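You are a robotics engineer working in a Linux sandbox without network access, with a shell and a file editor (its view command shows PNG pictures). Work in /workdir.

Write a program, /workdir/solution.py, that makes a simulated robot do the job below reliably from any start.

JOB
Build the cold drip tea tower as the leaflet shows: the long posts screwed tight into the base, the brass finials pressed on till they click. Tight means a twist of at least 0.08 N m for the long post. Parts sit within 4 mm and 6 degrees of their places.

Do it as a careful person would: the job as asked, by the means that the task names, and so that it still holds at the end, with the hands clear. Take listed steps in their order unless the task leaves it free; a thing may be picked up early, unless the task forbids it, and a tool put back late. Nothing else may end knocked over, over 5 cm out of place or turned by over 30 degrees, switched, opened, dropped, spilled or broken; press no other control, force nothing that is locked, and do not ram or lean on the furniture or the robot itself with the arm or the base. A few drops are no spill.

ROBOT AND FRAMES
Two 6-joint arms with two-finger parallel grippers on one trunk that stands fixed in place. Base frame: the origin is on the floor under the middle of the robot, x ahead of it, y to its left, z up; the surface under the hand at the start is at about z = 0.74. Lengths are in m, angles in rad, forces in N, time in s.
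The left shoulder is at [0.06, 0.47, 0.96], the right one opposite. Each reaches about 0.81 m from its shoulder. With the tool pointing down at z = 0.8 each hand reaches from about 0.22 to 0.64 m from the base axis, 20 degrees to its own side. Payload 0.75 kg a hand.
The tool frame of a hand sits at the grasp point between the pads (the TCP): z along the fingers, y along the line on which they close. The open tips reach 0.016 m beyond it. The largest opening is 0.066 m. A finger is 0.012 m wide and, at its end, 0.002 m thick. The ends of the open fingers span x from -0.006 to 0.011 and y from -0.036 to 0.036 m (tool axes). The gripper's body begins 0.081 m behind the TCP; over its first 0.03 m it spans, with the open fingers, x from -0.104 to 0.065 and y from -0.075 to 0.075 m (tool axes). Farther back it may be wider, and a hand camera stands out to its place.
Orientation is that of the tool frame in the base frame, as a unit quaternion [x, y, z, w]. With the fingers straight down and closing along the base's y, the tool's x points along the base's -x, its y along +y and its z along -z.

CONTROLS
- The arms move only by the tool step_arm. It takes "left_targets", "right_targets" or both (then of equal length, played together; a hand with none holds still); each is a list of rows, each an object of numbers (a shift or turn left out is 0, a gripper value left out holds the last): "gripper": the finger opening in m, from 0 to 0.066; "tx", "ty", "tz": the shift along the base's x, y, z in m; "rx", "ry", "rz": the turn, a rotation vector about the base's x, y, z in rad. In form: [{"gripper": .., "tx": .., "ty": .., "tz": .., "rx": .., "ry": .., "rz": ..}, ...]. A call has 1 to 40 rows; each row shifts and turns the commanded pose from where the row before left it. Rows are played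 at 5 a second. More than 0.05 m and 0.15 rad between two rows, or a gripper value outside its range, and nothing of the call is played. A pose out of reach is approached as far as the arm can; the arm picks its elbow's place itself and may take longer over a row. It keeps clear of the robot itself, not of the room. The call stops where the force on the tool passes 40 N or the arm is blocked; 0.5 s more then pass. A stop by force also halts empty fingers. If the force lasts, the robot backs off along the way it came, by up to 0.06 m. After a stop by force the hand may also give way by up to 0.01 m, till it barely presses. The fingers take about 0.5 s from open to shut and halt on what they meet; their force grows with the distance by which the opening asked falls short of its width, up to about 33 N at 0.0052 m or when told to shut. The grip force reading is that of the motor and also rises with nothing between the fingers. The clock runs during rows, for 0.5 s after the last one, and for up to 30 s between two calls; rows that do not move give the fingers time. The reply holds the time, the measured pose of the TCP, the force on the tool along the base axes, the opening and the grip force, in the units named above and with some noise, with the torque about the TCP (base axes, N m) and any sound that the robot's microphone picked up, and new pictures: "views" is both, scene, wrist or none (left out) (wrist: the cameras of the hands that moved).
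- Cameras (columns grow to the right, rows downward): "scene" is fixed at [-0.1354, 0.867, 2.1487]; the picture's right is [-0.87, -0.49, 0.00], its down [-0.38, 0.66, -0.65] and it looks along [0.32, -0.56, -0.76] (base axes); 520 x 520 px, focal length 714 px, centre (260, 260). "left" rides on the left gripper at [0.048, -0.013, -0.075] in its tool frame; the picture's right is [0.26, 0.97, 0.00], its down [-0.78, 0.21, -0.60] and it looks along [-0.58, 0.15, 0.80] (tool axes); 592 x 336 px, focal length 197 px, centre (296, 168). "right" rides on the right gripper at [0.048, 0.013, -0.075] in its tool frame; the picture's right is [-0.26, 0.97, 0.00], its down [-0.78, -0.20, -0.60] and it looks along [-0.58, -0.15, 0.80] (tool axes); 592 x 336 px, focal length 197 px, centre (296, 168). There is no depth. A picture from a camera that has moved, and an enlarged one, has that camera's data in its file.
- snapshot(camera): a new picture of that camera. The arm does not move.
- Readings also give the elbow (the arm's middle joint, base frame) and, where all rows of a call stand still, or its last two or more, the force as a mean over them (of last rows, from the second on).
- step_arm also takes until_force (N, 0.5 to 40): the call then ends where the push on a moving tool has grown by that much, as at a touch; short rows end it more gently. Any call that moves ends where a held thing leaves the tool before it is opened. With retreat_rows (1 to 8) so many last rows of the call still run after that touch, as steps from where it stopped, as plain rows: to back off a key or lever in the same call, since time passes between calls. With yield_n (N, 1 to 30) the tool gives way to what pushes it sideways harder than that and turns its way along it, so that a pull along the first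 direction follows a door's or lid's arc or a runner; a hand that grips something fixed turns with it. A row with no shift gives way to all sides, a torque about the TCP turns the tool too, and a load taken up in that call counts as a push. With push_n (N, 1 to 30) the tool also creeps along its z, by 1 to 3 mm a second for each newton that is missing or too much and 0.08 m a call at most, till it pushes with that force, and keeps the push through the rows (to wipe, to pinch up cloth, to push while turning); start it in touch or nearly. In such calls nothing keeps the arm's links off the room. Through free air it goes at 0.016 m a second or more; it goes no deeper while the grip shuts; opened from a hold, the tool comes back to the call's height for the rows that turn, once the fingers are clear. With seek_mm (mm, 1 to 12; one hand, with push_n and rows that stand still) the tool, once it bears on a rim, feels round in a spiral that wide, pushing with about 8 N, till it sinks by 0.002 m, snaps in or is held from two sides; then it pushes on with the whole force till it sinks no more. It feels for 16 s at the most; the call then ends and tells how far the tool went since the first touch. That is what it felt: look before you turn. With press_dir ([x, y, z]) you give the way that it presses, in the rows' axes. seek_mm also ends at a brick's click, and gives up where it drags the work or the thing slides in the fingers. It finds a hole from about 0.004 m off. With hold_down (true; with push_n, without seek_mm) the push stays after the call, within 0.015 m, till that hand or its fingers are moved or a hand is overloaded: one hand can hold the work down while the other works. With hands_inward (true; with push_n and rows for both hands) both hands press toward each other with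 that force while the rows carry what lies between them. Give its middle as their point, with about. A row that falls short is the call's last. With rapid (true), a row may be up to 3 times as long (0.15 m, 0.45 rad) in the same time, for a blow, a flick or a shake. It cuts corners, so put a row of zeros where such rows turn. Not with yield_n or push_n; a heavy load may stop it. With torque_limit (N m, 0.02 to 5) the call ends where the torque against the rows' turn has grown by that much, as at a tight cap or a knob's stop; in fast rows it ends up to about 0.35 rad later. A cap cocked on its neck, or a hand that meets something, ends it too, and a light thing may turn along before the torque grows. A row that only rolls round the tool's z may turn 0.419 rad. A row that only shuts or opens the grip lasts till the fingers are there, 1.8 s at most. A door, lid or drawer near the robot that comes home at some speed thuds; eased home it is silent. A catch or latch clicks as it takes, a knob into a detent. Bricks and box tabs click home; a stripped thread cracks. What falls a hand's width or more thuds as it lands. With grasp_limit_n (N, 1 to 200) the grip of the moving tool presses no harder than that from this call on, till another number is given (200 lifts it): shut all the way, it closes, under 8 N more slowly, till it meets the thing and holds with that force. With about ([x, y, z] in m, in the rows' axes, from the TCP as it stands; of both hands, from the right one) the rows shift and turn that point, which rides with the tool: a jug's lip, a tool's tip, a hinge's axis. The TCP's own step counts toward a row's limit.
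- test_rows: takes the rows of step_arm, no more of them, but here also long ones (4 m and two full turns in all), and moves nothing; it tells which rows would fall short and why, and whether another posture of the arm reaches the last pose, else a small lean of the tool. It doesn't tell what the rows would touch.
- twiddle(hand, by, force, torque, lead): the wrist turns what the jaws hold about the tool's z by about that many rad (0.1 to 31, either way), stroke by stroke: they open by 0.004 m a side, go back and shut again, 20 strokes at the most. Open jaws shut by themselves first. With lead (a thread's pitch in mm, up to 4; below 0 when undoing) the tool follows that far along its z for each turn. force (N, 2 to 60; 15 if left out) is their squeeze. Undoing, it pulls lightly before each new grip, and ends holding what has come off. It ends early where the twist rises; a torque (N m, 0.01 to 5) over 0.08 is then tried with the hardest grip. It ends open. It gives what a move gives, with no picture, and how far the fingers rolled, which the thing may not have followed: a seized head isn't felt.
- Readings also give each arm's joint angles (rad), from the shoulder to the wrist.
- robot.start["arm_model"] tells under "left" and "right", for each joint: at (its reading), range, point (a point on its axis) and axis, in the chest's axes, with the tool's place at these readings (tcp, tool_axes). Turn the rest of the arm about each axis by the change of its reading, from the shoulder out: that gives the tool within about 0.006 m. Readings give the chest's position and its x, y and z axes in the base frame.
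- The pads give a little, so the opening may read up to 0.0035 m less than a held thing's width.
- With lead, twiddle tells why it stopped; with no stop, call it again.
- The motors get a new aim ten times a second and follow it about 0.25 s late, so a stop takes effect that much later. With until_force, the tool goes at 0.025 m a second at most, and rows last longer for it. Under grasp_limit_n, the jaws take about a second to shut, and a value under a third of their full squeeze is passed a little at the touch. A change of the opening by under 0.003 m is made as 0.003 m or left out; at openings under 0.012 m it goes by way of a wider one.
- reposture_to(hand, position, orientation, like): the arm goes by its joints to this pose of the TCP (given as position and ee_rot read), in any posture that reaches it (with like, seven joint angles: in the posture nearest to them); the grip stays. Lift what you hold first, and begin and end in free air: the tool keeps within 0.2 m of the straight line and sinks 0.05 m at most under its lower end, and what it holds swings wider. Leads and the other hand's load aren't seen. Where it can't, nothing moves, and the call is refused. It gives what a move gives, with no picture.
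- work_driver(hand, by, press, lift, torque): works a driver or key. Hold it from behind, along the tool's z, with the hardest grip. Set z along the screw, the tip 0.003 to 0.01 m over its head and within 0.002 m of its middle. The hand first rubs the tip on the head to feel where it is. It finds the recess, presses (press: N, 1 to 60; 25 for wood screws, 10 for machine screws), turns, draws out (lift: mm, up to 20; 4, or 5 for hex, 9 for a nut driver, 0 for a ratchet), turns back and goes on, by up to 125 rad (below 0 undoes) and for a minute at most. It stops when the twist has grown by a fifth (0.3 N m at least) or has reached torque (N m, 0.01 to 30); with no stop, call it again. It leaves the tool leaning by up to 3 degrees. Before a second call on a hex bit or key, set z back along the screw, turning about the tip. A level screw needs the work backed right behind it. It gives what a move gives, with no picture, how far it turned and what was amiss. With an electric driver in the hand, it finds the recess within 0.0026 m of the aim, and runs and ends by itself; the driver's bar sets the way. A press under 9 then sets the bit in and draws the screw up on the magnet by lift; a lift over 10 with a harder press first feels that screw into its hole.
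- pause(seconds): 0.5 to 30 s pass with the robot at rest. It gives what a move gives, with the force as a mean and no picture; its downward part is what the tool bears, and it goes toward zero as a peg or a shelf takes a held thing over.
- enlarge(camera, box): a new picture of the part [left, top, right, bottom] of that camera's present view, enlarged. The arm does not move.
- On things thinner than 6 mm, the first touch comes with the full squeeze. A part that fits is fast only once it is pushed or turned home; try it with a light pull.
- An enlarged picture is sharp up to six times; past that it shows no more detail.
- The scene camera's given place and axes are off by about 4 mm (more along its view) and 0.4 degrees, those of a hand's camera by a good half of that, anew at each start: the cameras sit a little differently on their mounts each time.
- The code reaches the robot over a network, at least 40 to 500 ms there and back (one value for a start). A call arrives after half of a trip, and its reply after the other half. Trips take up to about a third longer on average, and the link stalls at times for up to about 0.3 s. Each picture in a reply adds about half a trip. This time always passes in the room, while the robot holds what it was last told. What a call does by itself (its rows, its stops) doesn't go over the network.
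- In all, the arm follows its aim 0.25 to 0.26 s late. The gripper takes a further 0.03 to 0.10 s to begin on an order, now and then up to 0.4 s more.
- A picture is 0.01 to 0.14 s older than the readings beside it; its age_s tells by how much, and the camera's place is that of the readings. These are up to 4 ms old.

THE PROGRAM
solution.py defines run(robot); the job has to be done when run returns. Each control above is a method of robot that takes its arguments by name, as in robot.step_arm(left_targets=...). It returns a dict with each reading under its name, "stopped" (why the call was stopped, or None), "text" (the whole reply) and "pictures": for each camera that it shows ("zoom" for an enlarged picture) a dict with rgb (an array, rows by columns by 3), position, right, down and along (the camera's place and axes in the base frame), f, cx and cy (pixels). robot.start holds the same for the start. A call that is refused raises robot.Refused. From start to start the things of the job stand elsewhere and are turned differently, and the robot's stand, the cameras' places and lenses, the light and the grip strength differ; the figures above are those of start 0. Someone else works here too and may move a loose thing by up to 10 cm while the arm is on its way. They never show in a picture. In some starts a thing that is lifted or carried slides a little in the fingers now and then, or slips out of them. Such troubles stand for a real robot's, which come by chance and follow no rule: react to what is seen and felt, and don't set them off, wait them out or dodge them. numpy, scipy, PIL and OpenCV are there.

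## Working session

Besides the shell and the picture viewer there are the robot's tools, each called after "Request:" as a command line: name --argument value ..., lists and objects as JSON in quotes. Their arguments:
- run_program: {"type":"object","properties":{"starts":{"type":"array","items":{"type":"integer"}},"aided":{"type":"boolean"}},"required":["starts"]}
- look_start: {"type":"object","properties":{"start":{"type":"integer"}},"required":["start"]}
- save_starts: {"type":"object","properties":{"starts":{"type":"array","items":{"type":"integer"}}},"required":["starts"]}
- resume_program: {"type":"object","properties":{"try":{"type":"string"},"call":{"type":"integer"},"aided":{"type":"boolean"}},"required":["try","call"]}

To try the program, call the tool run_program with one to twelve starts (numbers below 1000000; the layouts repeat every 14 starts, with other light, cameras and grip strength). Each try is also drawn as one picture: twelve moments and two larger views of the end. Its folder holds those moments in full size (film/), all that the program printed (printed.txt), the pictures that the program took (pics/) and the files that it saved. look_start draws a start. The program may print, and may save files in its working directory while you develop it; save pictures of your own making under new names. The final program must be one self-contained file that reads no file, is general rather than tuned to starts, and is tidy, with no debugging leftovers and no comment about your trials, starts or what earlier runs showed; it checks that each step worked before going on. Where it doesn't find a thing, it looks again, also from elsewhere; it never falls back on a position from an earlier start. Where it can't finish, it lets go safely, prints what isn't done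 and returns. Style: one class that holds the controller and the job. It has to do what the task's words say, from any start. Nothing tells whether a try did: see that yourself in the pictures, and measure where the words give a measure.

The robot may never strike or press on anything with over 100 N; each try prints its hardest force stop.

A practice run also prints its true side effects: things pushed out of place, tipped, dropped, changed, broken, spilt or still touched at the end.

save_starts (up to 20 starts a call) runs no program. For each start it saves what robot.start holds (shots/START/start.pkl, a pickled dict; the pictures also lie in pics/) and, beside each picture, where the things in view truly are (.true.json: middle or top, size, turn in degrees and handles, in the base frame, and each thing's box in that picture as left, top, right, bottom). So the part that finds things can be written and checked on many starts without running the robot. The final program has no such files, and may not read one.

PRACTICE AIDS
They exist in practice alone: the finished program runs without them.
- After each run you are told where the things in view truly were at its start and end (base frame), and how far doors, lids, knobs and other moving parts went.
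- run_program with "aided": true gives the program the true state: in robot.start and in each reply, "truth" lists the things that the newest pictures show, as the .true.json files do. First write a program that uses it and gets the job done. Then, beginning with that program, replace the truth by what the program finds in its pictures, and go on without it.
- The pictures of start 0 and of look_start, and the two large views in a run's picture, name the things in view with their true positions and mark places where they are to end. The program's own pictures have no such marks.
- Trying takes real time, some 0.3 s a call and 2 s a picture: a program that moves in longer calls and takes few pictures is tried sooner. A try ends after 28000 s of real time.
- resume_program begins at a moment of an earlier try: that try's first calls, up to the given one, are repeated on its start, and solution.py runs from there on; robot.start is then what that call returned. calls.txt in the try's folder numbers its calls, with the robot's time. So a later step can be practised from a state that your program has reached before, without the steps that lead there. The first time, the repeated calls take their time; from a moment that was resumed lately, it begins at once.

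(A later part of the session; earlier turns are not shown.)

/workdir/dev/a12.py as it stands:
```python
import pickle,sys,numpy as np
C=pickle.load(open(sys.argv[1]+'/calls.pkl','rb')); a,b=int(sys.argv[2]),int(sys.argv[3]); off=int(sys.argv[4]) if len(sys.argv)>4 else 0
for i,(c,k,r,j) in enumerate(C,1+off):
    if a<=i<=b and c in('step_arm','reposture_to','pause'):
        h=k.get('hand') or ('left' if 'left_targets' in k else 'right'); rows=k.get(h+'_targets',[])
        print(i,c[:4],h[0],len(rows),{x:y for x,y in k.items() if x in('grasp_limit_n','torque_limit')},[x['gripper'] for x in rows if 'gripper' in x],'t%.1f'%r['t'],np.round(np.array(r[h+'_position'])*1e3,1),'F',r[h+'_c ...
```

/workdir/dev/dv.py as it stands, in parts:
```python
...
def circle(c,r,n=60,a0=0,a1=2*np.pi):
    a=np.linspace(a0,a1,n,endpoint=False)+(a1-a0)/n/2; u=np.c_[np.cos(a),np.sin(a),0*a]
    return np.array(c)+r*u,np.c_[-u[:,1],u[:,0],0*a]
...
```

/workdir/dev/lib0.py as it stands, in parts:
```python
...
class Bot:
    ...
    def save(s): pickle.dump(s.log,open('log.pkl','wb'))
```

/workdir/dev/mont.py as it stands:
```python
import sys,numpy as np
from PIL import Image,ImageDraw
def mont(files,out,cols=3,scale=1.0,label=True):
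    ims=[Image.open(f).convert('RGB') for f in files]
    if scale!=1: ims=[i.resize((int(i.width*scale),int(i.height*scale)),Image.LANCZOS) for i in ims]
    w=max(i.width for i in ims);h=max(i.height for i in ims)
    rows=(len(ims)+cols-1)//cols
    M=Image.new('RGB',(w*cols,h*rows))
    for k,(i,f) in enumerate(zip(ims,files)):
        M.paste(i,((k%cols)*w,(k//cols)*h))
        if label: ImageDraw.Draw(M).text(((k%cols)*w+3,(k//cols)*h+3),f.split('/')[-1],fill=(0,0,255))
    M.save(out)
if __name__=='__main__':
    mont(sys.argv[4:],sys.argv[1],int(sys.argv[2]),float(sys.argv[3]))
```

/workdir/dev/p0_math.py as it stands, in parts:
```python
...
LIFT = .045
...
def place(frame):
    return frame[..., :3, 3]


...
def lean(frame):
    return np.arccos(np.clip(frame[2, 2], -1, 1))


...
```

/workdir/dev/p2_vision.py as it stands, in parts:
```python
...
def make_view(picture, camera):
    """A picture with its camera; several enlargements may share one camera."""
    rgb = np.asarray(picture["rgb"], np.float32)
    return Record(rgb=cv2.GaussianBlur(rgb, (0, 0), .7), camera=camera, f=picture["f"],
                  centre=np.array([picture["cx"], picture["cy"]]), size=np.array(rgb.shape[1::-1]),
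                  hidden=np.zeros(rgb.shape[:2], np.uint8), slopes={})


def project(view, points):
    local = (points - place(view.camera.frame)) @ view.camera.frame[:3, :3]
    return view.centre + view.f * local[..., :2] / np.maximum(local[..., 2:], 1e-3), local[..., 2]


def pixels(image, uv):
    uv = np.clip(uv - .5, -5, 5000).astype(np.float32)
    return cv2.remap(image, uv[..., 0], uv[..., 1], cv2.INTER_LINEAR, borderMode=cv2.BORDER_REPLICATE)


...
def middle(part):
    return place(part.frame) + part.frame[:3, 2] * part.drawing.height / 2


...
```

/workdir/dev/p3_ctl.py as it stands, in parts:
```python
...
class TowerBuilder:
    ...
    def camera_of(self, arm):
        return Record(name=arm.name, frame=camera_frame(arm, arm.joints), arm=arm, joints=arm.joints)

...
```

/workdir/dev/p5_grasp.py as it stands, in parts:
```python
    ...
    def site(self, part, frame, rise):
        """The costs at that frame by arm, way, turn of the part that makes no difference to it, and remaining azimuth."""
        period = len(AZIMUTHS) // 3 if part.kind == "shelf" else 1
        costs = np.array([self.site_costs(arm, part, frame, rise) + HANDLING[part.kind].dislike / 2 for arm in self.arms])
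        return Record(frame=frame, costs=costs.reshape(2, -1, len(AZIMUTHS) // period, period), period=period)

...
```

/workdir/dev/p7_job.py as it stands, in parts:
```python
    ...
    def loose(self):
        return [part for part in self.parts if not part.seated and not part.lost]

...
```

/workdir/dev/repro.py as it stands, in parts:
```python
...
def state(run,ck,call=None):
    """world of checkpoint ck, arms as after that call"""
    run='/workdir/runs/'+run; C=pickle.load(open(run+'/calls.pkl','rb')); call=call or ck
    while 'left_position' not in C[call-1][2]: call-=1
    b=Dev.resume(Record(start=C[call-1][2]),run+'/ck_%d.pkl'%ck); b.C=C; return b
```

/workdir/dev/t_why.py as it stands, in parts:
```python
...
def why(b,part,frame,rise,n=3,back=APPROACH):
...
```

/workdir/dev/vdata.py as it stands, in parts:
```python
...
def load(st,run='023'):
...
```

```bash
cd /workdir && cat dev/t_r1.py dev/repro.py dev/offline.py dev/ed.py; for s in 35 37; do echo ==== $s; grep -v "stroke\|^   [0-9]" runs/027_start$s/log.txt | cut -c1-220 | grep -v truth | tail -45; done
```

```text
exec(open('/workdir/dev/repro.py').read())
np.set_printoptions(precision=2)
b=state('027_start30',1000); arm=b.right; g=arm.grasp; step=[s for s in b.steps if s.kind=='globe'][0]
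tool=b.seat_of(step)@g.spin@np.linalg.inv(arm.hold); goal=inverse(arm,shifted(tool,.06*UP))
print(arm.joints,goal,b.clearance(arm,np.array([arm.joints,goal])))
b=state('027_start28',63,103); step=b.steps[0]; p=min(b.loose(),key=lambda p:norm(place(p.frame)-[.564,-.238,.757])); p.frame=b.seat_of(step); p.seated=True; step.part=p
w=b.choose_turning(p); arm=w.arm; goal=inverse(arm,backed(b.swept(w,w.entry,w.entry)[0],APPROACH))
print(arm.name,arm.joints,goal,b.clearance(arm,np.array([arm.joints,goal])),w.entry,w.sweep)
for q in (arm.joints,goal):
    c,r=b.bulk(arm,q[None]); print(b.room_gaps(c,r).min(),b.arm_gaps(arm,c,r))
import subprocess,pickle,json,os,glob,sys
subprocess.run('cd /workdir/dev; cat p0_math.py p1_shapes.py p2_vision.py p3_ctl.py p[4-8]_*.py dbg.py > /tmp/build_%d.py'%os.getpid(),shell=True,check=True)
exec(compile(open('/tmp/build_%d.py'%os.getpid()).read(),'/tmp/build_%d.py'%os.getpid(),'exec'))
def L(*a): print(*a)
def state(run,ck,call=None):
    """world of checkpoint ck, arms as after that call"""
    run='/workdir/runs/'+run; C=pickle.load(open(run+'/calls.pkl','rb')); call=call or ck
    while 'left_position' not in C[call-1][2]: call-=1
    b=Dev.resume(Record(start=C[call-1][2]),run+'/ck_%d.pkl'%ck); b.C=C; return b
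import subprocess,pickle,json,os
if not os.environ.get('NOBUILD'): subprocess.run('cd /workdir/dev; cat p0_math.py p1_shapes.py p2_vision.py p3_ctl.py p[4-8]_*.py dbg.py > /tmp/build_%d.py'%os.getpid(),shell=True,check=True)
exec(compile(open('/tmp/build_%d.py'%os.getpid()).read(),'/tmp/build_%d.py'%os.getpid(),'exec'))
BASES={0:(.435,-.09),10:(.435,-.09),4:(.485,-.09),2:(.485,.01),3:(.485,.01)}; BASES.update({k:(.435,.01) for k in (1,6,11,13)}); BASES.update({k:(.485,.06) for k in (5,7,8,9,12)})
def world(k):
    st=pickle.load(open(f'/workdir/shots/{k}/start.pkl','rb')); b=Dev(Record(start=st)); b.parts=kit(BASES[k]); b.devworld(BASES[k])
    T=pickle.load(open('/workdir/dev/truths.pkl','rb'))[k]; b.true_parts(T)
    for t in T:
        if t['tilt']>2 and t['name'] in KIND:
            p=min(b.parts,key=lambda p:norm(place(p.frame)[:2]-t['centre'][:2])); az={9:-22,11:180,12:-90,13:0}[k]
            R=about(2,np.radians(az))@about(1,np.radians(t['tilt'])); p.frame=pose(np.array(t['centre'])-R[:,2]*p.drawing.height/2,R)
    b.leaflet=max([b.leaflet]+[middle(p)[0]+p.drawing.radius+.01-b.board[0] for p in b.parts])
    for a in b.arms: a.joints=PARKED*[a.side,1,1,1,1,1]
    return b
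def sub(path,a,b,cnt=1):
    s=open(path).read(); assert a in s,(path,a); open(path,'w').write(s.replace(a,b,cnt))
def cut(path,a,b,new):
    s=open(path).read(); i=s.index(a); j=s.index(b,i) if b else len(s); open(path,'w').write(s[:i]+new+s[j:])
==== 35
CKPT 982 finial True cpu 172 wall 3265 mem 605 t 1907.9
== plan finial : finial [601.9 256.8 748.9] left cost 0.4 tilt 0.24>0.24 cpu 1.7 t1908 final
!! SETBACK 987 t1918 finial the finial is not where it was
== plan finial : finial [550.1 223.5 749.2] left cost 0.3 tilt 0.32>0.32 cpu 0.6 t2228 final
  [1136 step_arm] None ['heard: snap']
CKPT 1143 finial True cpu 239 wall 3561 mem 605 t 2291.9
!! SETBACK 1211 t2475 finial no way is found to bring the finial to its place
!! SETBACK 1214 t2480 finial no way is found to bring the finial to its place
!! SETBACK 1217 t2483 finial no way is found to bring the finial to its place
!! SETBACK 1220 t2486 finial no way is found to bring the finial to its place
!! SETBACK 1223 t2489 finial no way is found to bring the finial to its place
Traceback (most recent call last):
  File "solution.py", line 1942, in advance
    try: super().advance(step)
         ~~~~~~~~~~~~~~~^^^^^^
  File "solution.py", line 1551, in advance
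    self.take(self.plan(step))
              ~~~~~~~~~^^^^^^
  File "solution.py", line 1938, in plan
    t=time.process_time(); g=super().plan(step); T=g.part.frame@g.tool; T2=g.goal@g.spin@g.tool
                             ~~~~~~~~~~~~^^^^^^
  File "solution.py", line 1519, in plan
    raise Setback(f"no way is found to bring the {step.kind} to its place")
<run_path>.Setback: no way is found to bring the finial to its place

During handling of the above exception, another exception occurred:

Traceback (most recent call last):
  File "solution.py", line 1974, in go
    try: b.build()
         ~~~~~~~^^
  File "solution.py", line 1606, in build
    if not self.carry_out(step):
           ~~~~~~~~~~~~~~^^^^^^
  File "solution.py", line 1962, in carry_out
    ok=super().carry_out(step)
  File "solution.py", line 1578, in carry_out
    self.advance(step)
    ~~~~~~~~~~~~^^^^^^
  File "solution.py", line 1947, in advance
    if s.nset>MAXSET: raise RuntimeError('too many setbacks')
                      ^^^^^^^^^^^^^^^^^^^^^^^^^^^^^^^^^^^^^^^
RuntimeError: too many setbacks

CKPT 1223 fail t 2488.9
==== 37
== plan finial : finial [632.  101.  749.2] left cost 1.7 tilt 0.88>0.88 cpu 3.6 t1754 final
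  [990 step_arm] None ['heard: snap']
CKPT 997 finial True cpu 385 wall 3070 mem 604 t 1814.7
== plan finial : finial [458.  419.8 749.4] left cost 0.3 tilt 0.32>0.32 cpu 2.0 t1815 final
  [1031 step_arm] None ['heard: snap']
CKPT 1038 finial True cpu 390 wall 3118 mem 604 t 1861.0
!! SETBACK 1039 t1861 finial no way is found to bring the finial to its place
!! SETBACK 1042 t1864 finial no way is found to bring the finial to its place
!! SETBACK 1045 t1866 finial no way is found to bring the finial to its place
!! SETBACK 1048 t1868 finial no way is found to bring the finial to its place
!! SETBACK 1051 t1870 finial no way is found to bring the finial to its place
Traceback (most recent call last):
  File "solution.py", line 1942, in advance
    try: super().advance(step)
         ~~~~~~~~~~~~~~~^^^^^^
  File "solution.py", line 1551, in advance
    self.take(self.plan(step))
              ~~~~~~~~~^^^^^^
  File "solution.py", line 1938, in plan
    t=time.process_time(); g=super().plan(step); T=g.part.frame@g.tool; T2=g.goal@g.spin@g.tool
                             ~~~~~~~~~~~~^^^^^^
  File "solution.py", line 1519, in plan
    raise Setback(f"no way is found to bring the {step.kind} to its place")
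<run_path>.Setback: no way is found to bring the finial to its place

During handling of the above exception, another exception occurred:

Traceback (most recent call last):
  File "solution.py", line 1974, in go
    try: b.build()
         ~~~~~~~^^
  File "solution.py", line 1606, in build
    if not self.carry_out(step):
           ~~~~~~~~~~~~~~^^^^^^
  File "solution.py", line 1962, in carry_out
    ok=super().carry_out(step)
  File "solution.py", line 1578, in carry_out
    self.advance(step)
    ~~~~~~~~~~~~^^^^^^
  File "solution.py", line 1947, in advance
    if s.nset>MAXSET: raise RuntimeError('too many setbacks')
                      ^^^^^^^^^^^^^^^^^^^^^^^^^^^^^^^^^^^^^^^
RuntimeError: too many setbacks

CKPT 1051 fail t 1870.2
```

```bash
cd /workdir && cat > dev/t_a.py <<'E'
exec(open('/workdir/dev/repro.py').read())
for run,ck in (('027_start35',1223),('027_start37',1051)):
    b=state(run,ck)
    print(run)
    for p in b.parts+b.fixtures:
        if not p.seated and p.kind!='rack': print('  ',p.kind,None if p.frame is None else (middle(p)*1e3,np.degrees(lean(p.frame))),p.lost,p.seen,round(p.match,2))
    for p in b.loose():
        if p.kind=='finial':
            s=b.site(p,p.frame,LIFT); print('site',s.costs.min((1,2,3)))
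E
python3 dev/t_a.py; head -30 runs/027_start37/log.txt; ls runs/027_start35 | head -80; ls runs/027_start35/pics | wc -l
```

```text
027_start35
   globe (array([ 453.2, -353.9,  803.3]), np.float64(0.0)) False 0 0.0
   lid (array([408.7, 417.8, 765.5]), np.float64(0.0)) False 54 0.76
   finial (array([530.9, 298.9, 763.6]), np.float64(0.0)) False 39 0.0
   cup (array([ 400.9, -287.8,  770.4]), np.float64(0.0)) False 702 0.79
   stand (array([564.4, 367.9, 756. ]), np.float64(0.0)) False 0 0.0
   stand (array([385.6, 266.6, 756. ]), np.float64(0.0)) False 0 0.0
site [inf inf]
027_start37
   globe (array([ 449.6, -343.3,  812.5]), np.float64(0.0)) False 0 0.0
   lid (array([322.9,  40.7, 765. ]), np.float64(0.0)) False 0 0.0
   finial (array([706.1, 203.1, 752.5]), np.float64(87.17006370061839)) False 0 0.0
   cup (array([ 400.6, -292.5,  770.2]), np.float64(0.0)) False 556 0.79
   stand (array([393.5, 262.5, 756. ]), np.float64(0.0)) False 0 0.0
   stand (array([575.5, 361.9, 756. ]), np.float64(0.0)) False 0 0.0
site [inf inf]
   base [487.   56.9 761. ] lean 0 3845 1.00
   shelf [393.3 262.4 766.6] lean 0 745 0.85
   shelf [573.6 361.1 766.6] lean 0 1552 0.81
   short post [521.  -93.2 802.3] lean 0 1580 0.92
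   short post [ 520.6 -163.2  802.3] lean 0 1153 0.91
   short post [ 520.2 -233.2  802.2] lean 0 937 0.91
   long post [615.9 -93.8 835.7] lean 0 1447 0.93
   long post [ 615.6 -163.7  835.7] lean 0 1263 0.94
   long post [ 615.1 -233.7  835.8] lean 0 1069 0.93
   glass [ 594.7 -331.3  785.9] lean 0 0 0.00
   globe [ 449.6 -343.3  812.5] lean 0 0 0.00
   flask [ 320.8 -161.9  794.8] lean 0 0 0.00
   lid [322.9  40.7 765. ] lean 0 0 0.00
   finial [632.  101.  762.2] lean 0 0 0.00
   finial [458.  419.8 762.4] lean 0 0 0.00
  lost finial
   cup [ 400.6 -292.5  770.2] lean 0 556 0.79
CKPT 160 prepared cpu 210 wall 697 t 448.9
== plan long post : long post [ 615.1 -233.6  756.8] right cost 0.7 tilt 0.80>0.80 cpu 22.6 t559 final
   200 t591 long post 143 0.90 [ 1.9  2.4  0.4 -0.  -5.1 -0.8] F [-2.2  0.1 -0.1] w35.1
   202 t593 long post 141 0.94 [-1.1 -1.5 -0.1 -2.3  1.9 -2.7] F [-1.8 -0.2  1.2] w35.1
   204 t596 long post 141 0.94 [0.7 0.3 0.6 1.5 4.  3.3] F [-2.8 -1.5  1.2] w35.1
   214 t621 long post 157 0.99 [  3.   -0.5 -29.4  11.6  -0.8   0. ] F [0.6 1.2 0. ] w17.7
   217 t622 long post 139 0.99 [  2.2   1.5 -14.   18.1   1.7  -0. ] F [0.6 1.3 0.7] w17.7
   220 t624 long post 141 1.00 [ 0.2  1.4 -4.8  6.5  5.6 -0. ] F [0.9 1.8 0.2] w17.7
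   223 t625 long post 142 1.00 [-0.1  0.4 -0.3 -4.5 -1.5  0. ] F [ 0.2 -0.6  0.5] w17.7
   224 t627 long post 142 1.00 [0.] F [-3.2 -2.9  3.4] w17.7
   228 t630 long post 219 0.99 [-0.1  0.3  0.3  6.  -3.8  0. ] F [ 4.5  3.6 -1.5] w34.5
   242 t656 long post 89 1.00 [ 0.   5.   1.  -1.5 -1.8] F [-2.9  2.3 -1. ] w35.1
      stroke 1.40 off 1.1 y -0.1 tilt 0.40 w 17.7 ff 10.6 Tz 0.04 F [-6.3  4.8  2.9] holder [ 4.4  3.8 14.7]
calls.pkl
calls.txt
ck_1143.pkl
ck_1223.pkl
ck_412.pkl
ck_542.pkl
ck_63.pkl
ck_687.pkl
ck_719.pkl
ck_753.pkl
ck_786.pkl
ck_825.pkl
ck_864.pkl
ck_907.pkl
ck_943.pkl
ck_982.pkl
d0110_001_rightaimlongpost.png
d0110_002_leftaimlongpost.png
d0116_003_rightconflongpost.png
d0116_004_leftconflongpost.png
d0438_005_rightaimlongpost.png
d0438_006_leftaimlongpost.png
d0443_007_rightconflongpost.png
d0443_008_leftconflongpost.png
d0568_009_rightaimlongpost.png
d0568_010_leftaimlongpost.png
d0573_011_rightconflongpost.png
d0573_012_leftconflongpost.png
d0712_013_leftaimflask.png
d0712_014_rightaimflask.png
d0717_015_leftconfflask.png
d0717_016_rightconfflask.png
d0745_017_leftaimshelf.png
d0745_018_rightaimshelf.png
d0751_019_leftconfshelf.png
d0751_020_rightconfshelf.png
d0778_021_leftaimglass.png
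d0778_022_rightaimglass.png
d0784_023_leftconfglass.png
d0784_024_rightconfglass.png
d0817_025_rightaimshortpost.png
d0817_026_leftaimshortpost.png
d0823_027_rightconfshortpost.png
d0823_028_leftconfshortpost.png
d0856_029_rightaimshortpost.png
d0856_030_leftaimshortpost.png
d0862_031_rightconfshortpost.png
d0862_032_leftconfshortpost.png
d0899_033_rightaimshortpost.png
d0899_034_leftaimshortpost.png
d0905_035_rightconfshortpost.png
d0905_036_leftconfshortpost.png
d0935_037_leftaimshelf.png
d0935_038_rightaimshelf.png
d0941_039_leftconfshelf.png
d0941_040_rightconfshelf.png
d0971_041_leftaimfinial.png
d0971_042_rightaimfinial.png
d0980_043_leftconffinial.png
d0980_044_rightconffinial.png
d0987_045_leftset.png
d1131_046_leftaimfinial.png
d1131_047_rightaimfinial.png
d1141_048_leftconffinial.png
d1141_049_rightconffinial.png
d1211_050_leftset.png
d1214_051_sceneset.png
d1217_052_sceneset.png
d1220_053_sceneset.png
d1223_054_sceneset.png
film
film.png
log.txt
pics
printed.txt
solution.py
848
```

```bash
cd /workdir && python3 dev/a12.py runs/027_start35 985 1110 2>/dev/null | cut -c1-130 | head -130; ls runs/027_start35/pics | tail -150 | grep png | tr '\n' ' '
```

```text
985 repo l 0 {} [] t1917.2 [596.8 255.9 827.8] F [2.6, -0.6, -0.2] T [0.02, 0.05, -0.01] w 0.0375 0.1 
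986 step l 1 {} [0.037] t1918.2 [596.7 255.7 827.8] F [0.0, 0.0, -0.3] T [-0.01, 0.01, -0.03] w 0.0375 0.0 
988 repo l 0 {} [] t1919.9 [596.6 255.7 827.9] F [-1.4, -0.4, -0.8] T [0.03, -0.01, -0.02] w 0.0375 0.1 
989 repo r 0 {} [] t1921.0 [ 541.6  -32.5 1083.3] F [0.6, -0.6, -0.2] T [0.01, 0.07, -0.03] w 0.0354 0.1 
991 step l 37 {} [] t1929.8 [  73.7  664.4 1135.6] F [1.2, 0.9, 0.6] T [0.05, 0.04, -0.01] w 0.0375 0.0 
992 repo l 0 {} [] t1930.8 [  73.4  665.1 1134.1] F [-1.3, -1.1, -0.7] T [-0.03, 0.03, -0.05] w 0.0375 0.0 
993 step r 40 {} [] t1939.7 [ 116.5 -682.9 1141.7] F [1.1, -1.2, 1.7] T [-0.03, -0.01, 0.08] w 0.0354 0.0 
994 step r 5 {} [] t1941.5 [  73.8 -663.9 1135.8] F [-0.3, -1.6, 2.2] T [-0.04, 0.0, 0.04] w 0.0354 0.1 
995 repo r 0 {} [] t1942.6 [  73.1 -665.5 1132.9] F [-0.3, 0.7, -1.5] T [-0.03, 0.02, 0.04] w 0.0354 0.1 
1000 step l 32 {} [] t1951.8 [547.1 286.3 945.2] F [0.4, 0.0, 1.3] T [0.06, 0.04, 0.01] w 0.0375 0.0 
1001 repo l 0 {} [] t1952.9 [546.8 285.8 944.8] F [1.4, -0.8, 0.4] T [-0.02, -0.04, 0.01] w 0.0375 0.0 
1003 step l 7 {} [] t1956.5 [544.8 419.1 936.6] F [3.0, 0.8, 0.0] T [0.0, 0.01, -0.01] w 0.0375 0.0 
1004 repo l 0 {} [] t1957.6 [544.1 419.  936.2] F [-1.3, -0.2, 0.5] T [0.03, -0.04, -0.01] w 0.0375 0.0 
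1006 step l 19 {} [] t1963.8 [627.4 205.1 891.7] F [-4.1, 0.3, 0.2] T [-0.01, -0.04, -0.01] w 0.0375 0.1 
1007 repo l 0 {} [] t1964.9 [628.2 205.1 892.3] F [2.5, -1.6, -0.1] T [-0.04, 0.04, 0.01] w 0.0375 0.0 
1009 step r 40 {} [] t1974.5 [579.6 -85.3 888.1] F [-5.3, -2.3, 0.7] T [-0.02, 0.0, 0.02] w 0.0354 0.0 
1010 step r 1 {} [] t1975.6 [579.9 -84.5 888.9] F [-4.8, -2.0, -0.1] T [0.01, 0.02, -0.04] w 0.0354 0.0 
1011 repo r 0 {} [] t1976.6 [580.4 -84.5 888.9] F [1.9, 1.3, -0.2] T [0.02, 0.01, 0.01] w 0.0354 0.0 
1013 step l 40 {} [] t1987.0 [399.5 300.3 933.9] F [2.8, -0.9, -0.6] T [-0.03, -0.03, 0.05] w 0.0375 0.0 
1014 step l 5 {} [] t1988.9 [384.7 311.8 935.7] F [2.1, -0.5, -0.5] T [-0.03, 0.02, 0.07] w 0.0375 0.0 
1015 repo l 0 {} [] t1990.0 [385.4 312.  935.3] F [0.4, -0.3, 0.2] T [0.0, 0.01, -0.04] w 0.0375 0.0 
1018 step l 13 {} [] t2011.1 [505.2 317.7 875.7] F [0.6, -0.5, 0.4] T [-0.02, -0.01, 0.01] w 0.0375 0.1 
1019 repo l 0 {} [] t2012.2 [504.7 316.9 875.8] F [-0.7, 0.3, -1.7] T [-0.01, -0.03, 0.04] w 0.0375 0.1 
1021 step l 22 {} [] t2018.1 [454.8 279.9 842.6] F [0.2, 0.3, 1.5] T [-0.05, 0.03, -0.03] w 0.0375 0.1 
1022 repo l 0 {} [] t2019.2 [454.1 279.2 842. ] F [-0.1, 0.4, -1.6] T [0.02, 0.0, 0.02] w 0.0375 0.1 
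1024 step l 25 {} [] t2025.6 [521.8 374.4 852.2] F [-2.5, -1.0, 0.4] T [0.04, -0.01, 0.03] w 0.0375 0.1 
1025 repo l 0 {} [] t2026.7 [521.9 374.3 853. ] F [0.6, -0.4, 0.1] T [-0.04, -0.01, -0.03] w 0.0375 0.0 
1028 step l 13 {} [] t2032.5 [587.4 352.8 859.3] F [2.4, -0.8, -1.5] T [-0.01, 0.03, 0.03] w 0.0375 0.1 
1029 repo l 0 {} [] t2033.6 [587.1 350.7 859.5] F [1.1, -0.8, -0.8] T [0.0, 0.04, -0.01] w 0.0375 0.0 
1031 step l 40 {} [] t2043.0 [519.3 335.4 852. ] F [2.6, -0.6, -1.1] T [0.02, 0.02, 0.03] w 0.0375 0.0 
1032 step l 3 {} [] t2044.6 [516.9 335.1 852.1] F [2.6, -0.8, -1.2] T [0.07, -0.01, -0.01] w 0.0375 0.0 
1033 repo l 0 {} [] t2045.7 [516.8 335.3 852. ] F [-0.7, 0.0, 0.1] T [-0.02, 0.0, -0.02] w 0.0375 0.0 
1035 step l 27 {} [] t2052.6 [618.9 407.9 829.5] F [-4.4, -1.2, 0.4] T [0.03, -0.01, 0.02] w 0.0375 0.0 
1036 repo l 0 {} [] t2053.8 [618.6 408.  827.5] F [3.4, 0.0, 0.1] T [0.02, 0.05, 0.01] w 0.0375 0.0 
1039 step l 11 {} [] t2059.1 [542.7 434.2 875. ] F [5.4, 0.2, -1.6] T [-0.04, 0.0, -0.02] w 0.0375 0.1 
1040 repo l 0 {} [] t2060.2 [543.  434.3 874.9] F [0.4, 0.1, -0.3] T [-0.01, 0.03, 0.03] w 0.0375 0.1 
1042 step l 15 {} [] t2064.6 [460.  385.7 867.3] F [2.9, -0.9, -1.5] T [0.03, 0.02, 0.01] w 0.0375 0.1 
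1043 repo l 0 {} [] t2065.6 [459.9 385.7 867.1] F [-0.8, 0.9, 0.0] T [-0.03, -0.01, -0.04] w 0.0375 0.0 
1045 step l 24 {} [] t2071.9 [520.9 340.4 829.3] F [-1.8, 0.6, 1.1] T [0.01, 0.07, 0.0] w 0.0375 0.1 
1046 repo l 0 {} [] t2072.9 [521.  340.4 829.4] F [0.6, -0.9, -0.9] T [-0.03, -0.03, 0.05] w 0.0375 0.0 
1048 step l 26 {} [] t2081.0 [364.9 354.  923.4] F [2.6, -0.5, -0.7] T [0.01, -0.05, 0.04] w 0.0375 0.0 
1049 repo l 0 {} [] t2082.1 [363.9 353.6 923.5] F [-1.4, 0.1, 0.2] T [0.03, -0.02, 0.04] w 0.0375 0.0 
1051 step l 19 {} [] t2088.8 [298.4  61.8 919.5] F [-0.8, 3.1, -0.1] T [0.02, 0.0, 0.02] w 0.0375 0.0 
1052 repo l 0 {} [] t2089.8 [298.4  61.8 919.7] F [-0.1, -0.5, -0.1] T [-0.02, 0.01, -0.03] w 0.0375 0.0 
1054 step r 12 {} [] t2093.6 [370.6 -86.1 952.3] F [2.8, 1.8, -0.1] T [0.01, 0.0, -0.06] w 0.0354 0.0 
1055 repo r 0 {} [] t2094.6 [370.6 -86.  952.5] F [0.3, 0.2, -0.4] T [0.0, 0.09, 0.02] w 0.0354 0.0 
1057 step r 34 {} [] t2104.3 [ 518.6 -176.3  920.8] F [2.9, 2.3, -0.1] T [-0.01, 0.02, -0.02] w 0.0354 0.1 
1058 repo r 0 {} [] t2105.3 [ 518.4 -176.7  920.8] F [-0.7, -0.2, -0.3] T [0.01, 0.01, 0.02] w 0.0354 0.1 
1060 step l 29 {} [] t2112.5 [ 359.1   -5.7 1098.6] F [1.3, -0.7, -0.8] T [0.06, -0.05, -0.04] w 0.0375 0.1 
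1061 repo l 0 {} [] t2113.6 [ 359.3   -5.7 1098.7] F [0.3, 0.1, 0.8] T [0.0, -0.04, 0.0] w 0.0375 0.0 
1063 step r 13 {} [] t2119.1 [ 418.5 -183.2  926.2] F [2.3, 1.5, -0.1] T [0.0, -0.07, 0.03] w 0.0354 0.0 
1064 repo r 0 {} [] t2120.1 [ 419.  -183.1  926.6] F [1.2, 0.7, 0.4] T [-0.02, -0.02, 0.05] w 0.0354 0.0 
1067 step r 28 {} [] t2129.4 [ 549.7 -322.7  934. ] F [-4.0, -2.3, -0.8] T [0.01, 0.02, 0.04] w 0.0354 0.1 
1068 repo r 0 {} [] t2130.4 [ 550.  -322.8  933.9] F [1.2, 0.6, -0.9] T [0.0, -0.04, -0.01] w 0.0354 0.1 
1070 step r 10 {} [] t2135.6 [ 366.8 -254.2  936.1] F [3.0, 1.0, -0.3] T [0.02, -0.02, 0.04] w 0.0354 0.0 
1071 repo r 0 {} [] t2136.7 [ 366.7 -254.1  936.2] F [-0.5, -0.8, 0.7] T [-0.02, 0.0, -0.01] w 0.0354 0.1 
1074 step l 17 {} [] t2167.2 [516.2 269.1 877. ] F [-0.4, -0.4, 1.1] T [0.04, 0.06, 0.02] w 0.0375 0.0 
1075 repo l 0 {} [] t2168.2 [516.5 268.3 877.4] F [2.5, -1.3, 0.2] T [0.03, 0.01, -0.01] w 0.0375 0.0 
1077 step l 16 {} [] t2172.8 [446.1 296.7 828.8] F [1.7, -1.9, -1.7] T [0.01, 0.02, 0.07] w 0.0375 0.1 
1078 repo l 0 {} [] t2173.9 [445.1 296.6 828.1] F [-0.9, -0.5, -0.3] T [-0.09, -0.01, 0.0] w 0.0375 0.1 
1080 step l 37 {} [] t2182.9 [521.9 382.9 851.9] F [-3.2, 0.5, -0.4] T [0.04, 0.0, -0.05] w 0.0375 0.2 
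1081 repo l 0 {} [] t2183.9 [522.8 382.9 852.4] F [1.0, 0.2, -1.7] T [-0.02, -0.01, -0.02] w 0.0375 0.0 
1084 step r 5 {} [] t2188.0 [ 374.4 -245.4  876.6] F [0.1, -0.3, 1.0] T [-0.02, 0.04, 0.02] w 0.0354 0.1 
1085 repo r 0 {} [] t2189.1 [ 373.6 -245.7  876.7] F [-0.5, -0.4, -0.2] T [0.05, -0.01, 0.0] w 0.0354 0.0 
1087 step r 10 {} [] t2192.6 [ 299.5 -267.7  866.5] F [1.7, 2.3, -0.4] T [-0.02, 0.06, 0.02] w 0.0354 0.0 
1088 repo r 0 {} [] t2193.6 [ 299.3 -268.2  866.7] F [0.1, -0.8, 0.1] T [0.02, 0.0, 0.01] w 0.0354 0.0 
1090 step r 35 {} [] t2202.0 [ 365.4 -317.4  886. ] F [1.9, 0.3, -0.5] T [0.01, -0.02, 0.05] w 0.0354 0.0 
1091 repo r 0 {} [] t2203.0 [ 365.5 -317.5  886.2] F [-0.3, -1.1, 0.9] T [0.03, 0.01, 0.02] w 0.0354 0.1 
1094 step l 27 {} [] t2212.0 [386.9 252.9 876.4] F [-1.6, 1.5, 0.7] T [0.03, -0.01, 0.06] w 0.0375 0.0 
1095 repo l 0 {} [] t2213.1 [387.5 253.  876. ] F [1.6, 0.2, -0.5] T [-0.03, 0.04, 0.0] w 0.0375 0.0 
1097 step l 15 {} [] t2217.6 [290.5 209.5 882.8] F [2.3, -1.3, -1.2] T [0.06, 0.04, 0.03] w 0.0375 0.1 
1098 repo l 0 {} [] t2218.6 [290.9 208.  883.2] F [0.2, -1.4, 0.8] T [0.01, -0.02, 0.01] w 0.0375 0.2 
1100 step l 32 {} [] t2226.5 [357.2 287.9 863.2] F [-2.0, -0.1, -0.1] T [0.04, -0.03, 0.03] w 0.0375 0.0 
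1101 repo l 0 {} [] t2227.6 [358.8 287.9 864.5] F [0.0, -0.3, -1.9] T [-0.01, 0.03, -0.02] w 0.0375 0.0 
1103 step l 14 {} [] t2234.0 [544.3 230.1 828.1] F [-2.1, 0.8, 1.6] T [-0.01, 0.03, -0.02] w 0.0375 0.1 
1104 repo l 0 {} [] t2235.1 [545.4 229.3 829.3] F [1.1, 0.2, -0.4] T [0.04, 0.03, -0.02] w 0.0375 0.1 
1105 step l 1 {} [0.037] t2236.2 [545.5 229.3 829.4] F [0.2, -0.5, -0.5] T [0.03, 0.03, 0.03] w 0.0375 0.1 
1107 step l 4 {} [] t2238.4 [549.9 224.2 806.7] F [-2.9, 0.8, 0.1] T [0.01, 0.05, 0.01] w 0.0375 0.1 
1109 step l 5 {} [] t2240.8 [552.2 219.3 791.2] F [-2.7, 1.5, 0.8] T [0.04, 0.05, 0.02] w 0.0375 0.0 
1110 step l 5 {} [] t2242.6 [554.3 217.7 778.8] F [-2.7, 1.4, 0.8] T [0.04, 0.06, -0.02] w 0.0375 0.1 
835_zoom.png 836_zoom.png 837_scene.png 838_scene.png 839_zoom.png 843_zoom.png 845_zoom.png 856_zoom.png 857_zoom.png 859_zoom.png 860_zoom.png 862_zoom.png 863_zoom.png 865_zoom.png 866_zoom.png 868_zoom.png 869_zoom.png 874_zoom.png 875_zoom.png 876_scene.png 877_scene.png 878_zoom.png 882_zoom.png 884_zoom.png 895_zoom.png 896_zoom.png 898_zoom.png 899_zoom.png 901_zoom.png 902_zoom.png 904_zoom.png 905_zoom.png 907_zoom.png 908_zoom.png 913_zoom.png 914_zoom.png 915_scene.png 916_scene.png 917_zoom.png 921_zoom.png 923_zoom.png 932_zoom.png 933_zoom.png 935_zoom.png 936_zoom.png 938_zoom.png 939_zoom.png 941_zoom.png 942_zoom.png 944_zoom.png 945_zoom.png 947_zoom.png 948_zoom.png 950_zoom.png 951_zoom.png 956_zoom.png 957_zoom.png 958_scene.png 959_scene.png 960_zoom.png 964_zoom.png 966_zoom.png 977_zoom.png 978_zoom.png 980_zoom.png 981_zoom.png 983_zoom.png 984_zoom.png 986_zoom.png 987_zoom.png 992_zoom.png 993_zoom.png 994_scene.png 995_scene.png 996_zoom.png 
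```

View /workdir/runs/027_start35/d1223_054_sceneset.png

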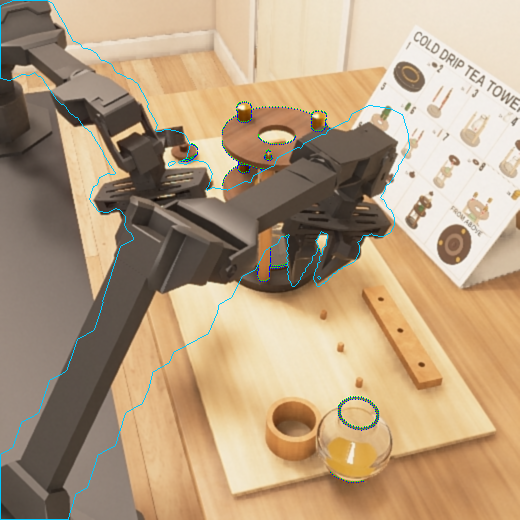

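```bash
cd /workdir && ls runs/027_start35/pics/*.png | wc -l; python3 - <<'E'
import pickle
f=pickle.load(open('/workdir/looks/027_start35/files.pkl','rb'))
print([(k,v) for k,v in f.items() if 985<=k<=1050])
E
```

```text
424
[(987, '/workdir/runs/027_start35/pics/1039_zoom.json'), (990, '/workdir/runs/027_start35/pics/1042_zoom.json'), (996, '/workdir/runs/027_start35/pics/1048_zoom.json'), (997, '/workdir/runs/027_start35/pics/1049_zoom.json'), (998, '/workdir/runs/027_start35/pics/1050_zoom.json'), (999, '/workdir/runs/027_start35/pics/1051_zoom.json'), (1002, '/workdir/runs/027_start35/pics/1054_left.json'), (1005, '/workdir/runs/027_start35/pics/1057_left.json'), (1008, '/workdir/runs/027_start35/pics/1060_left.json'), (1012, '/workdir/runs/027_start35/pics/1064_right.json'), (1016, '/workdir/runs/027_start35/pics/1068_left.json'), (1017, '/workdir/runs/027_start35/pics/1069_zoom.json'), (1020, '/workdir/runs/027_start35/pics/1073_zoom.json'), (1023, '/workdir/runs/027_start35/pics/1076_zoom.json'), (1026, '/workdir/runs/027_start35/pics/1079_zoom.json'), (1027, '/workdir/runs/027_start35/pics/1080_zoom.json'), (1030, '/workdir/runs/027_start35/pics/1083_zoom.json'), (1034, '/workdir/runs/027_start35/pics/1087_zoom.json'), (1037, '/workdir/runs/027_start35/pics/1090_zoom.json'), (1038, '/workdir/runs/027_start35/pics/1091_zoom.json'), (1041, '/workdir/runs/027_start35/pics/1094_zoom.json'), (1044, '/workdir/runs/027_start35/pics/1097_zoom.json'), (1047, '/workdir/runs/027_start35/pics/1100_zoom.json'), (1050, '/workdir/runs/027_start35/pics/1103_left.json')]
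```

```bash
cd /workdir && P=runs/027_start35/pics; python3 dev/mont.py /tmp/m.png 3 0.8 $P/1054_left.png $P/1057_left.png $P/1060_left.png $P/1068_left.png $P/1073_zoom.png $P/1076_zoom.png $P/1079_zoom.png $P/1083_zoom.png $P/1087_zoom.png
```

```text
(no output)
```

View /tmp/m.png

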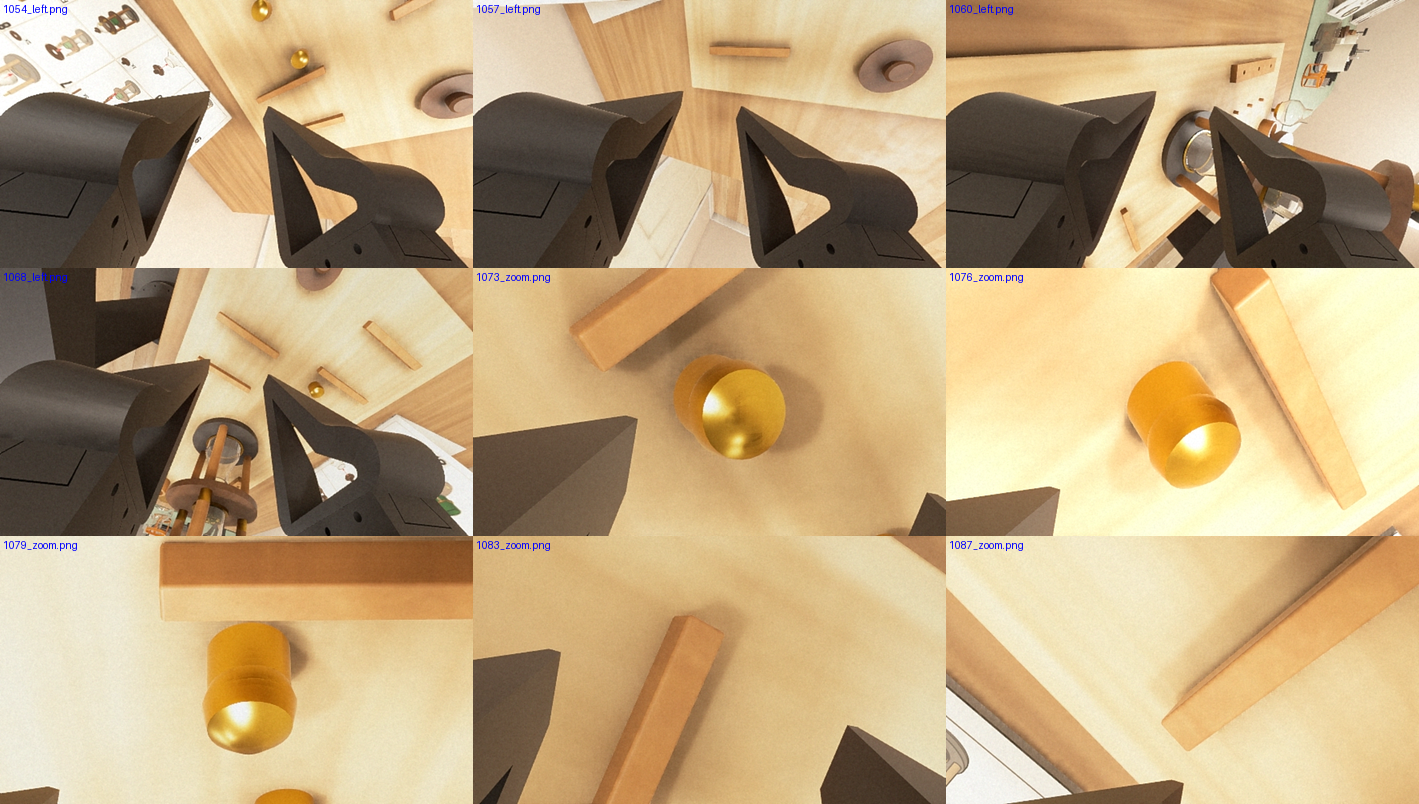

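```bash
cd /workdir && cat dev/t_why9.py; cat > dev/t_a.py <<'E'
exec(open('/workdir/dev/repro.py').read())
from PIL import Image
def loadview(b,run,call,cam):
    f=pickle.load(open('/workdir/looks/%s/files.pkl'%run,'rb'))[call]; d=json.load(open(f)); d['rgb']=np.array(Image.open(f[:-4]+'png').convert('RGB'))
    if 'cx' not in d: print(d.keys())
    return make_view(d,cam)
b=state('027_start35',982,1016); v=loadview(b,'027_start35',1016,b.camera_of(b.left))
# rectified top view at z=.762
xs=np.arange(.30,.66,.0005); ys=np.arange(.18,.46,.0005)
P=np.stack([*np.meshgrid(xs,ys),np.full((len(ys),len(xs)),.762)],-1)
im=pixels(v.rgb,project(v,P)[0]).clip(0,255).astype(np.uint8)
for f in b.fixtures:
    if f.kind=='stand':
        c=((place(f.frame)[:2]-[.3,.18])/.0005).astype(int); cv2.circle(im,tuple(map(int,c)),150,(0,0,255),1); cv2.circle(im,tuple(map(int,c)),2,(0,0,255),1); print(c)
Image.fromarray(im).save('/tmp/m.png')
E
python3 dev/t_a.py
```

```text
exec(open('/workdir/dev/t_why.py').read().split("if __name__")[0])
b=world(9); x=[p for p in b.parts if p.kind=='finial' and lean(p.frame)>1][0]
print(x.frame*[1,1,1,1e3], b.leaflet)
for p in b.parts: print(p.kind,middle(p)*1e3)
why(b,x,x.frame,LIFT,4)
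for a in b.arms: print(a.limits, a.shoulder, norm(a.upper), a.fore, a.hand)
[528 375]
[171 173]
```

View /tmp/m.png

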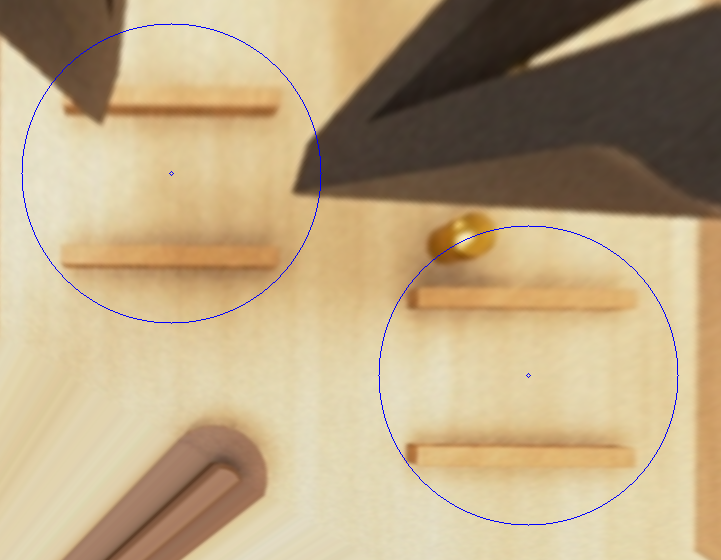

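```bash
cd /workdir && cat dev/t_why.py; cat > dev/t_a.py <<'E'
exec(open('/workdir/dev/repro.py').read())
src=open('/workdir/dev/t_why.py').read().split("if __name__")[0]; exec(src[src.index('def why'):])
b=state('027_start37',1051); x=[p for p in b.loose() if p.kind=='finial'][0]; np.set_printoptions(precision=2)
print(x.frame*[1,1,1,1e3],b.leaflet,b.board,[a.errors[:9]*1e3 for a in b.arms])
why(b,x,x.frame,LIFT,6)
E
python3 dev/t_a.py; grep -i "finial" runs/027_start37/printed.txt | head; python3 -c "
import pickle
for t in pickle.load(open('/workdir/dev/truths.pkl','rb'))[9]:
    if 'finial' in t['name']: print(t)"
```

```text
exec(open('/workdir/dev/offline.py').read())
import sys
def why(b,part,frame,rise,n=3,back=APPROACH):
    how=HANDLING[part.kind]; si=Record(drawing=part.drawing,frame=frame); tools=frame@how.tools.reshape(-1,4,4)
    st=[(backed(tools,k*back),how.opening) for k in (0,.4,1)]+[(shifted(tools,up*UP),how.width) for up in np.arange(rise,0,-.045)]
    for arm in b.arms:
        q=inverse(arm,np.array([f for f,_ in st])); room=margin(arm,q).min(0); al=np.nonzero(room>0)[0]
        if not len(al): print('   ',arm.name,'unreachable',room.max()); continue
        obs=[o for o in b.parts+b.fixtures if o is not part]; G=[]
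        for k,(_,op) in enumerate(st):
            c,r=arm_balls(arm,q[k,al],op); g=[gap_to(o,c,r) for o in obs]+[gap_to(si,c,r) if op==how.opening else 1+0*c[...,0]]
            P,F=b.parts,b.fixtures; b.parts=b.fixtures=[]; g.append(b.room_gaps(c,r)); b.parts,b.fixtures=P,F; G.append(g)
        G=np.array(G); G[...,:FINGER_BALLS]*=2; m=G.min((0,1,3))
        for i in np.argsort(-m)[:n]:
            k,o,ball=np.unravel_index(G[:,:,i].argmin(),G[:,:,i].shape); T=tools[al[i]]
            print('   ',arm.name,'gap %.1f room %.2f tilt %.2f az %.0f%s z%.0f'%(m[i]*1e3,room[al[i]],np.arccos(-T[2,2]),np.degrees(np.arctan2(T[1,2],T[0,2])),' ROLL' if T[2,0]>0 else '',(T[2,3]-frame[2,3])*1e3),'station',k,([x.kind for x in obs]+['self','room'])[o],'ball',ball,(hand_balls(.03,arm.side)[ball]*1e3 if ball<len(hand_balls(.03,1)) else ''))
if __name__=='__main__':
  k=int(sys.argv[1]); kind=sys.argv[2]; b=world(k); x=b.get(kind)
  for i,step in enumerate(b.steps):
    if step.kind==kind and len(sys.argv)>3: print('put'); why(b,x,b.seat_of(step),HANDLING[kind].rise); break
    if len(sys.argv)==3 and i in (0,1,3,6,9,13): print('before',i,step.kind); why(b,x,x.frame,LIFT,2)
    p=sorted([p for p in b.loose() if p.kind==step.kind],key=lambda p:-p.frame[1,3])[0]; p.frame=b.seat_of(step); p.seated=True; step.part=p
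[[   0.03    0.57    0.82  695.43]
 [  -0.04    0.82   -0.57  210.52]
 [  -1.     -0.01    0.05  751.86]
 [   0.      0.      0.   1000.  ]] 0.24051564250349444 [0.49 0.06 0.75] [array([ 15.78,   3.06,  -8.25, -74.47, -15.28,  15.03,  -0.24,   3.11,  -1.64]), array([ -8.17, -10.05,   8.79,  12.63,  -9.06, -51.18,  -0.25,  -1.05,  -0.88])]
    left gap 2.6 room 0.08 tilt 0.85 az -36 z10 station 0 room ball 1 [-0.38 17.38 15.    1.  ]
    left gap 2.4 room 0.04 tilt 0.73 az -36 z11 station 0 room ball 1 [-0.38 17.38 15.    1.  ]
    left gap 1.0 room 0.00 tilt 0.63 az -22 z11 station 0 room ball 31 [ 10.19 -17.38  15.     1.  ]
    left gap 0.5 room 0.07 tilt 0.74 az -24 z10 station 0 room ball 31 [ 10.19 -17.38  15.     1.  ]
    left gap -0.9 room 0.04 tilt 0.87 az -45 z10 station 0 room ball 3 [10.19 17.38 15.    1.  ]
    left gap -1.0 room 0.06 tilt 0.98 az -43 z9 station 0 room ball 3 [10.19 17.38 15.    1.  ]
    right unreachable -0.31291008642855356
Setback: no way is found to bring the finial to its place.
Setback: no way is found to bring the finial to its place.
Setback: no way is found to bring the finial to its place.
Setback: no way is found to bring the finial to its place.
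{'name': 'brass finial', 'centre': [0.701, 0.207, 0.751], 'size': [0.024, 0.024, 0.026], 'yaw': -125.0, 'tilt': 87, 'foot_top_z': [0.736, 0.766]}
{'name': 'brass finial', 'centre': [0.454, 0.423, 0.763], 'size': [0.024, 0.024, 0.026], 'yaw': 55.0, 'tilt': 0, 'foot_top_z': [0.75, 0.776]}
{'name': 'brass finial', 'centre': [0.63, 0.105, 0.763], 'size': [0.024, 0.024, 0.026], 'yaw': 90.0, 'tilt': 0, 'foot_top_z': [0.75, 0.776]}
```

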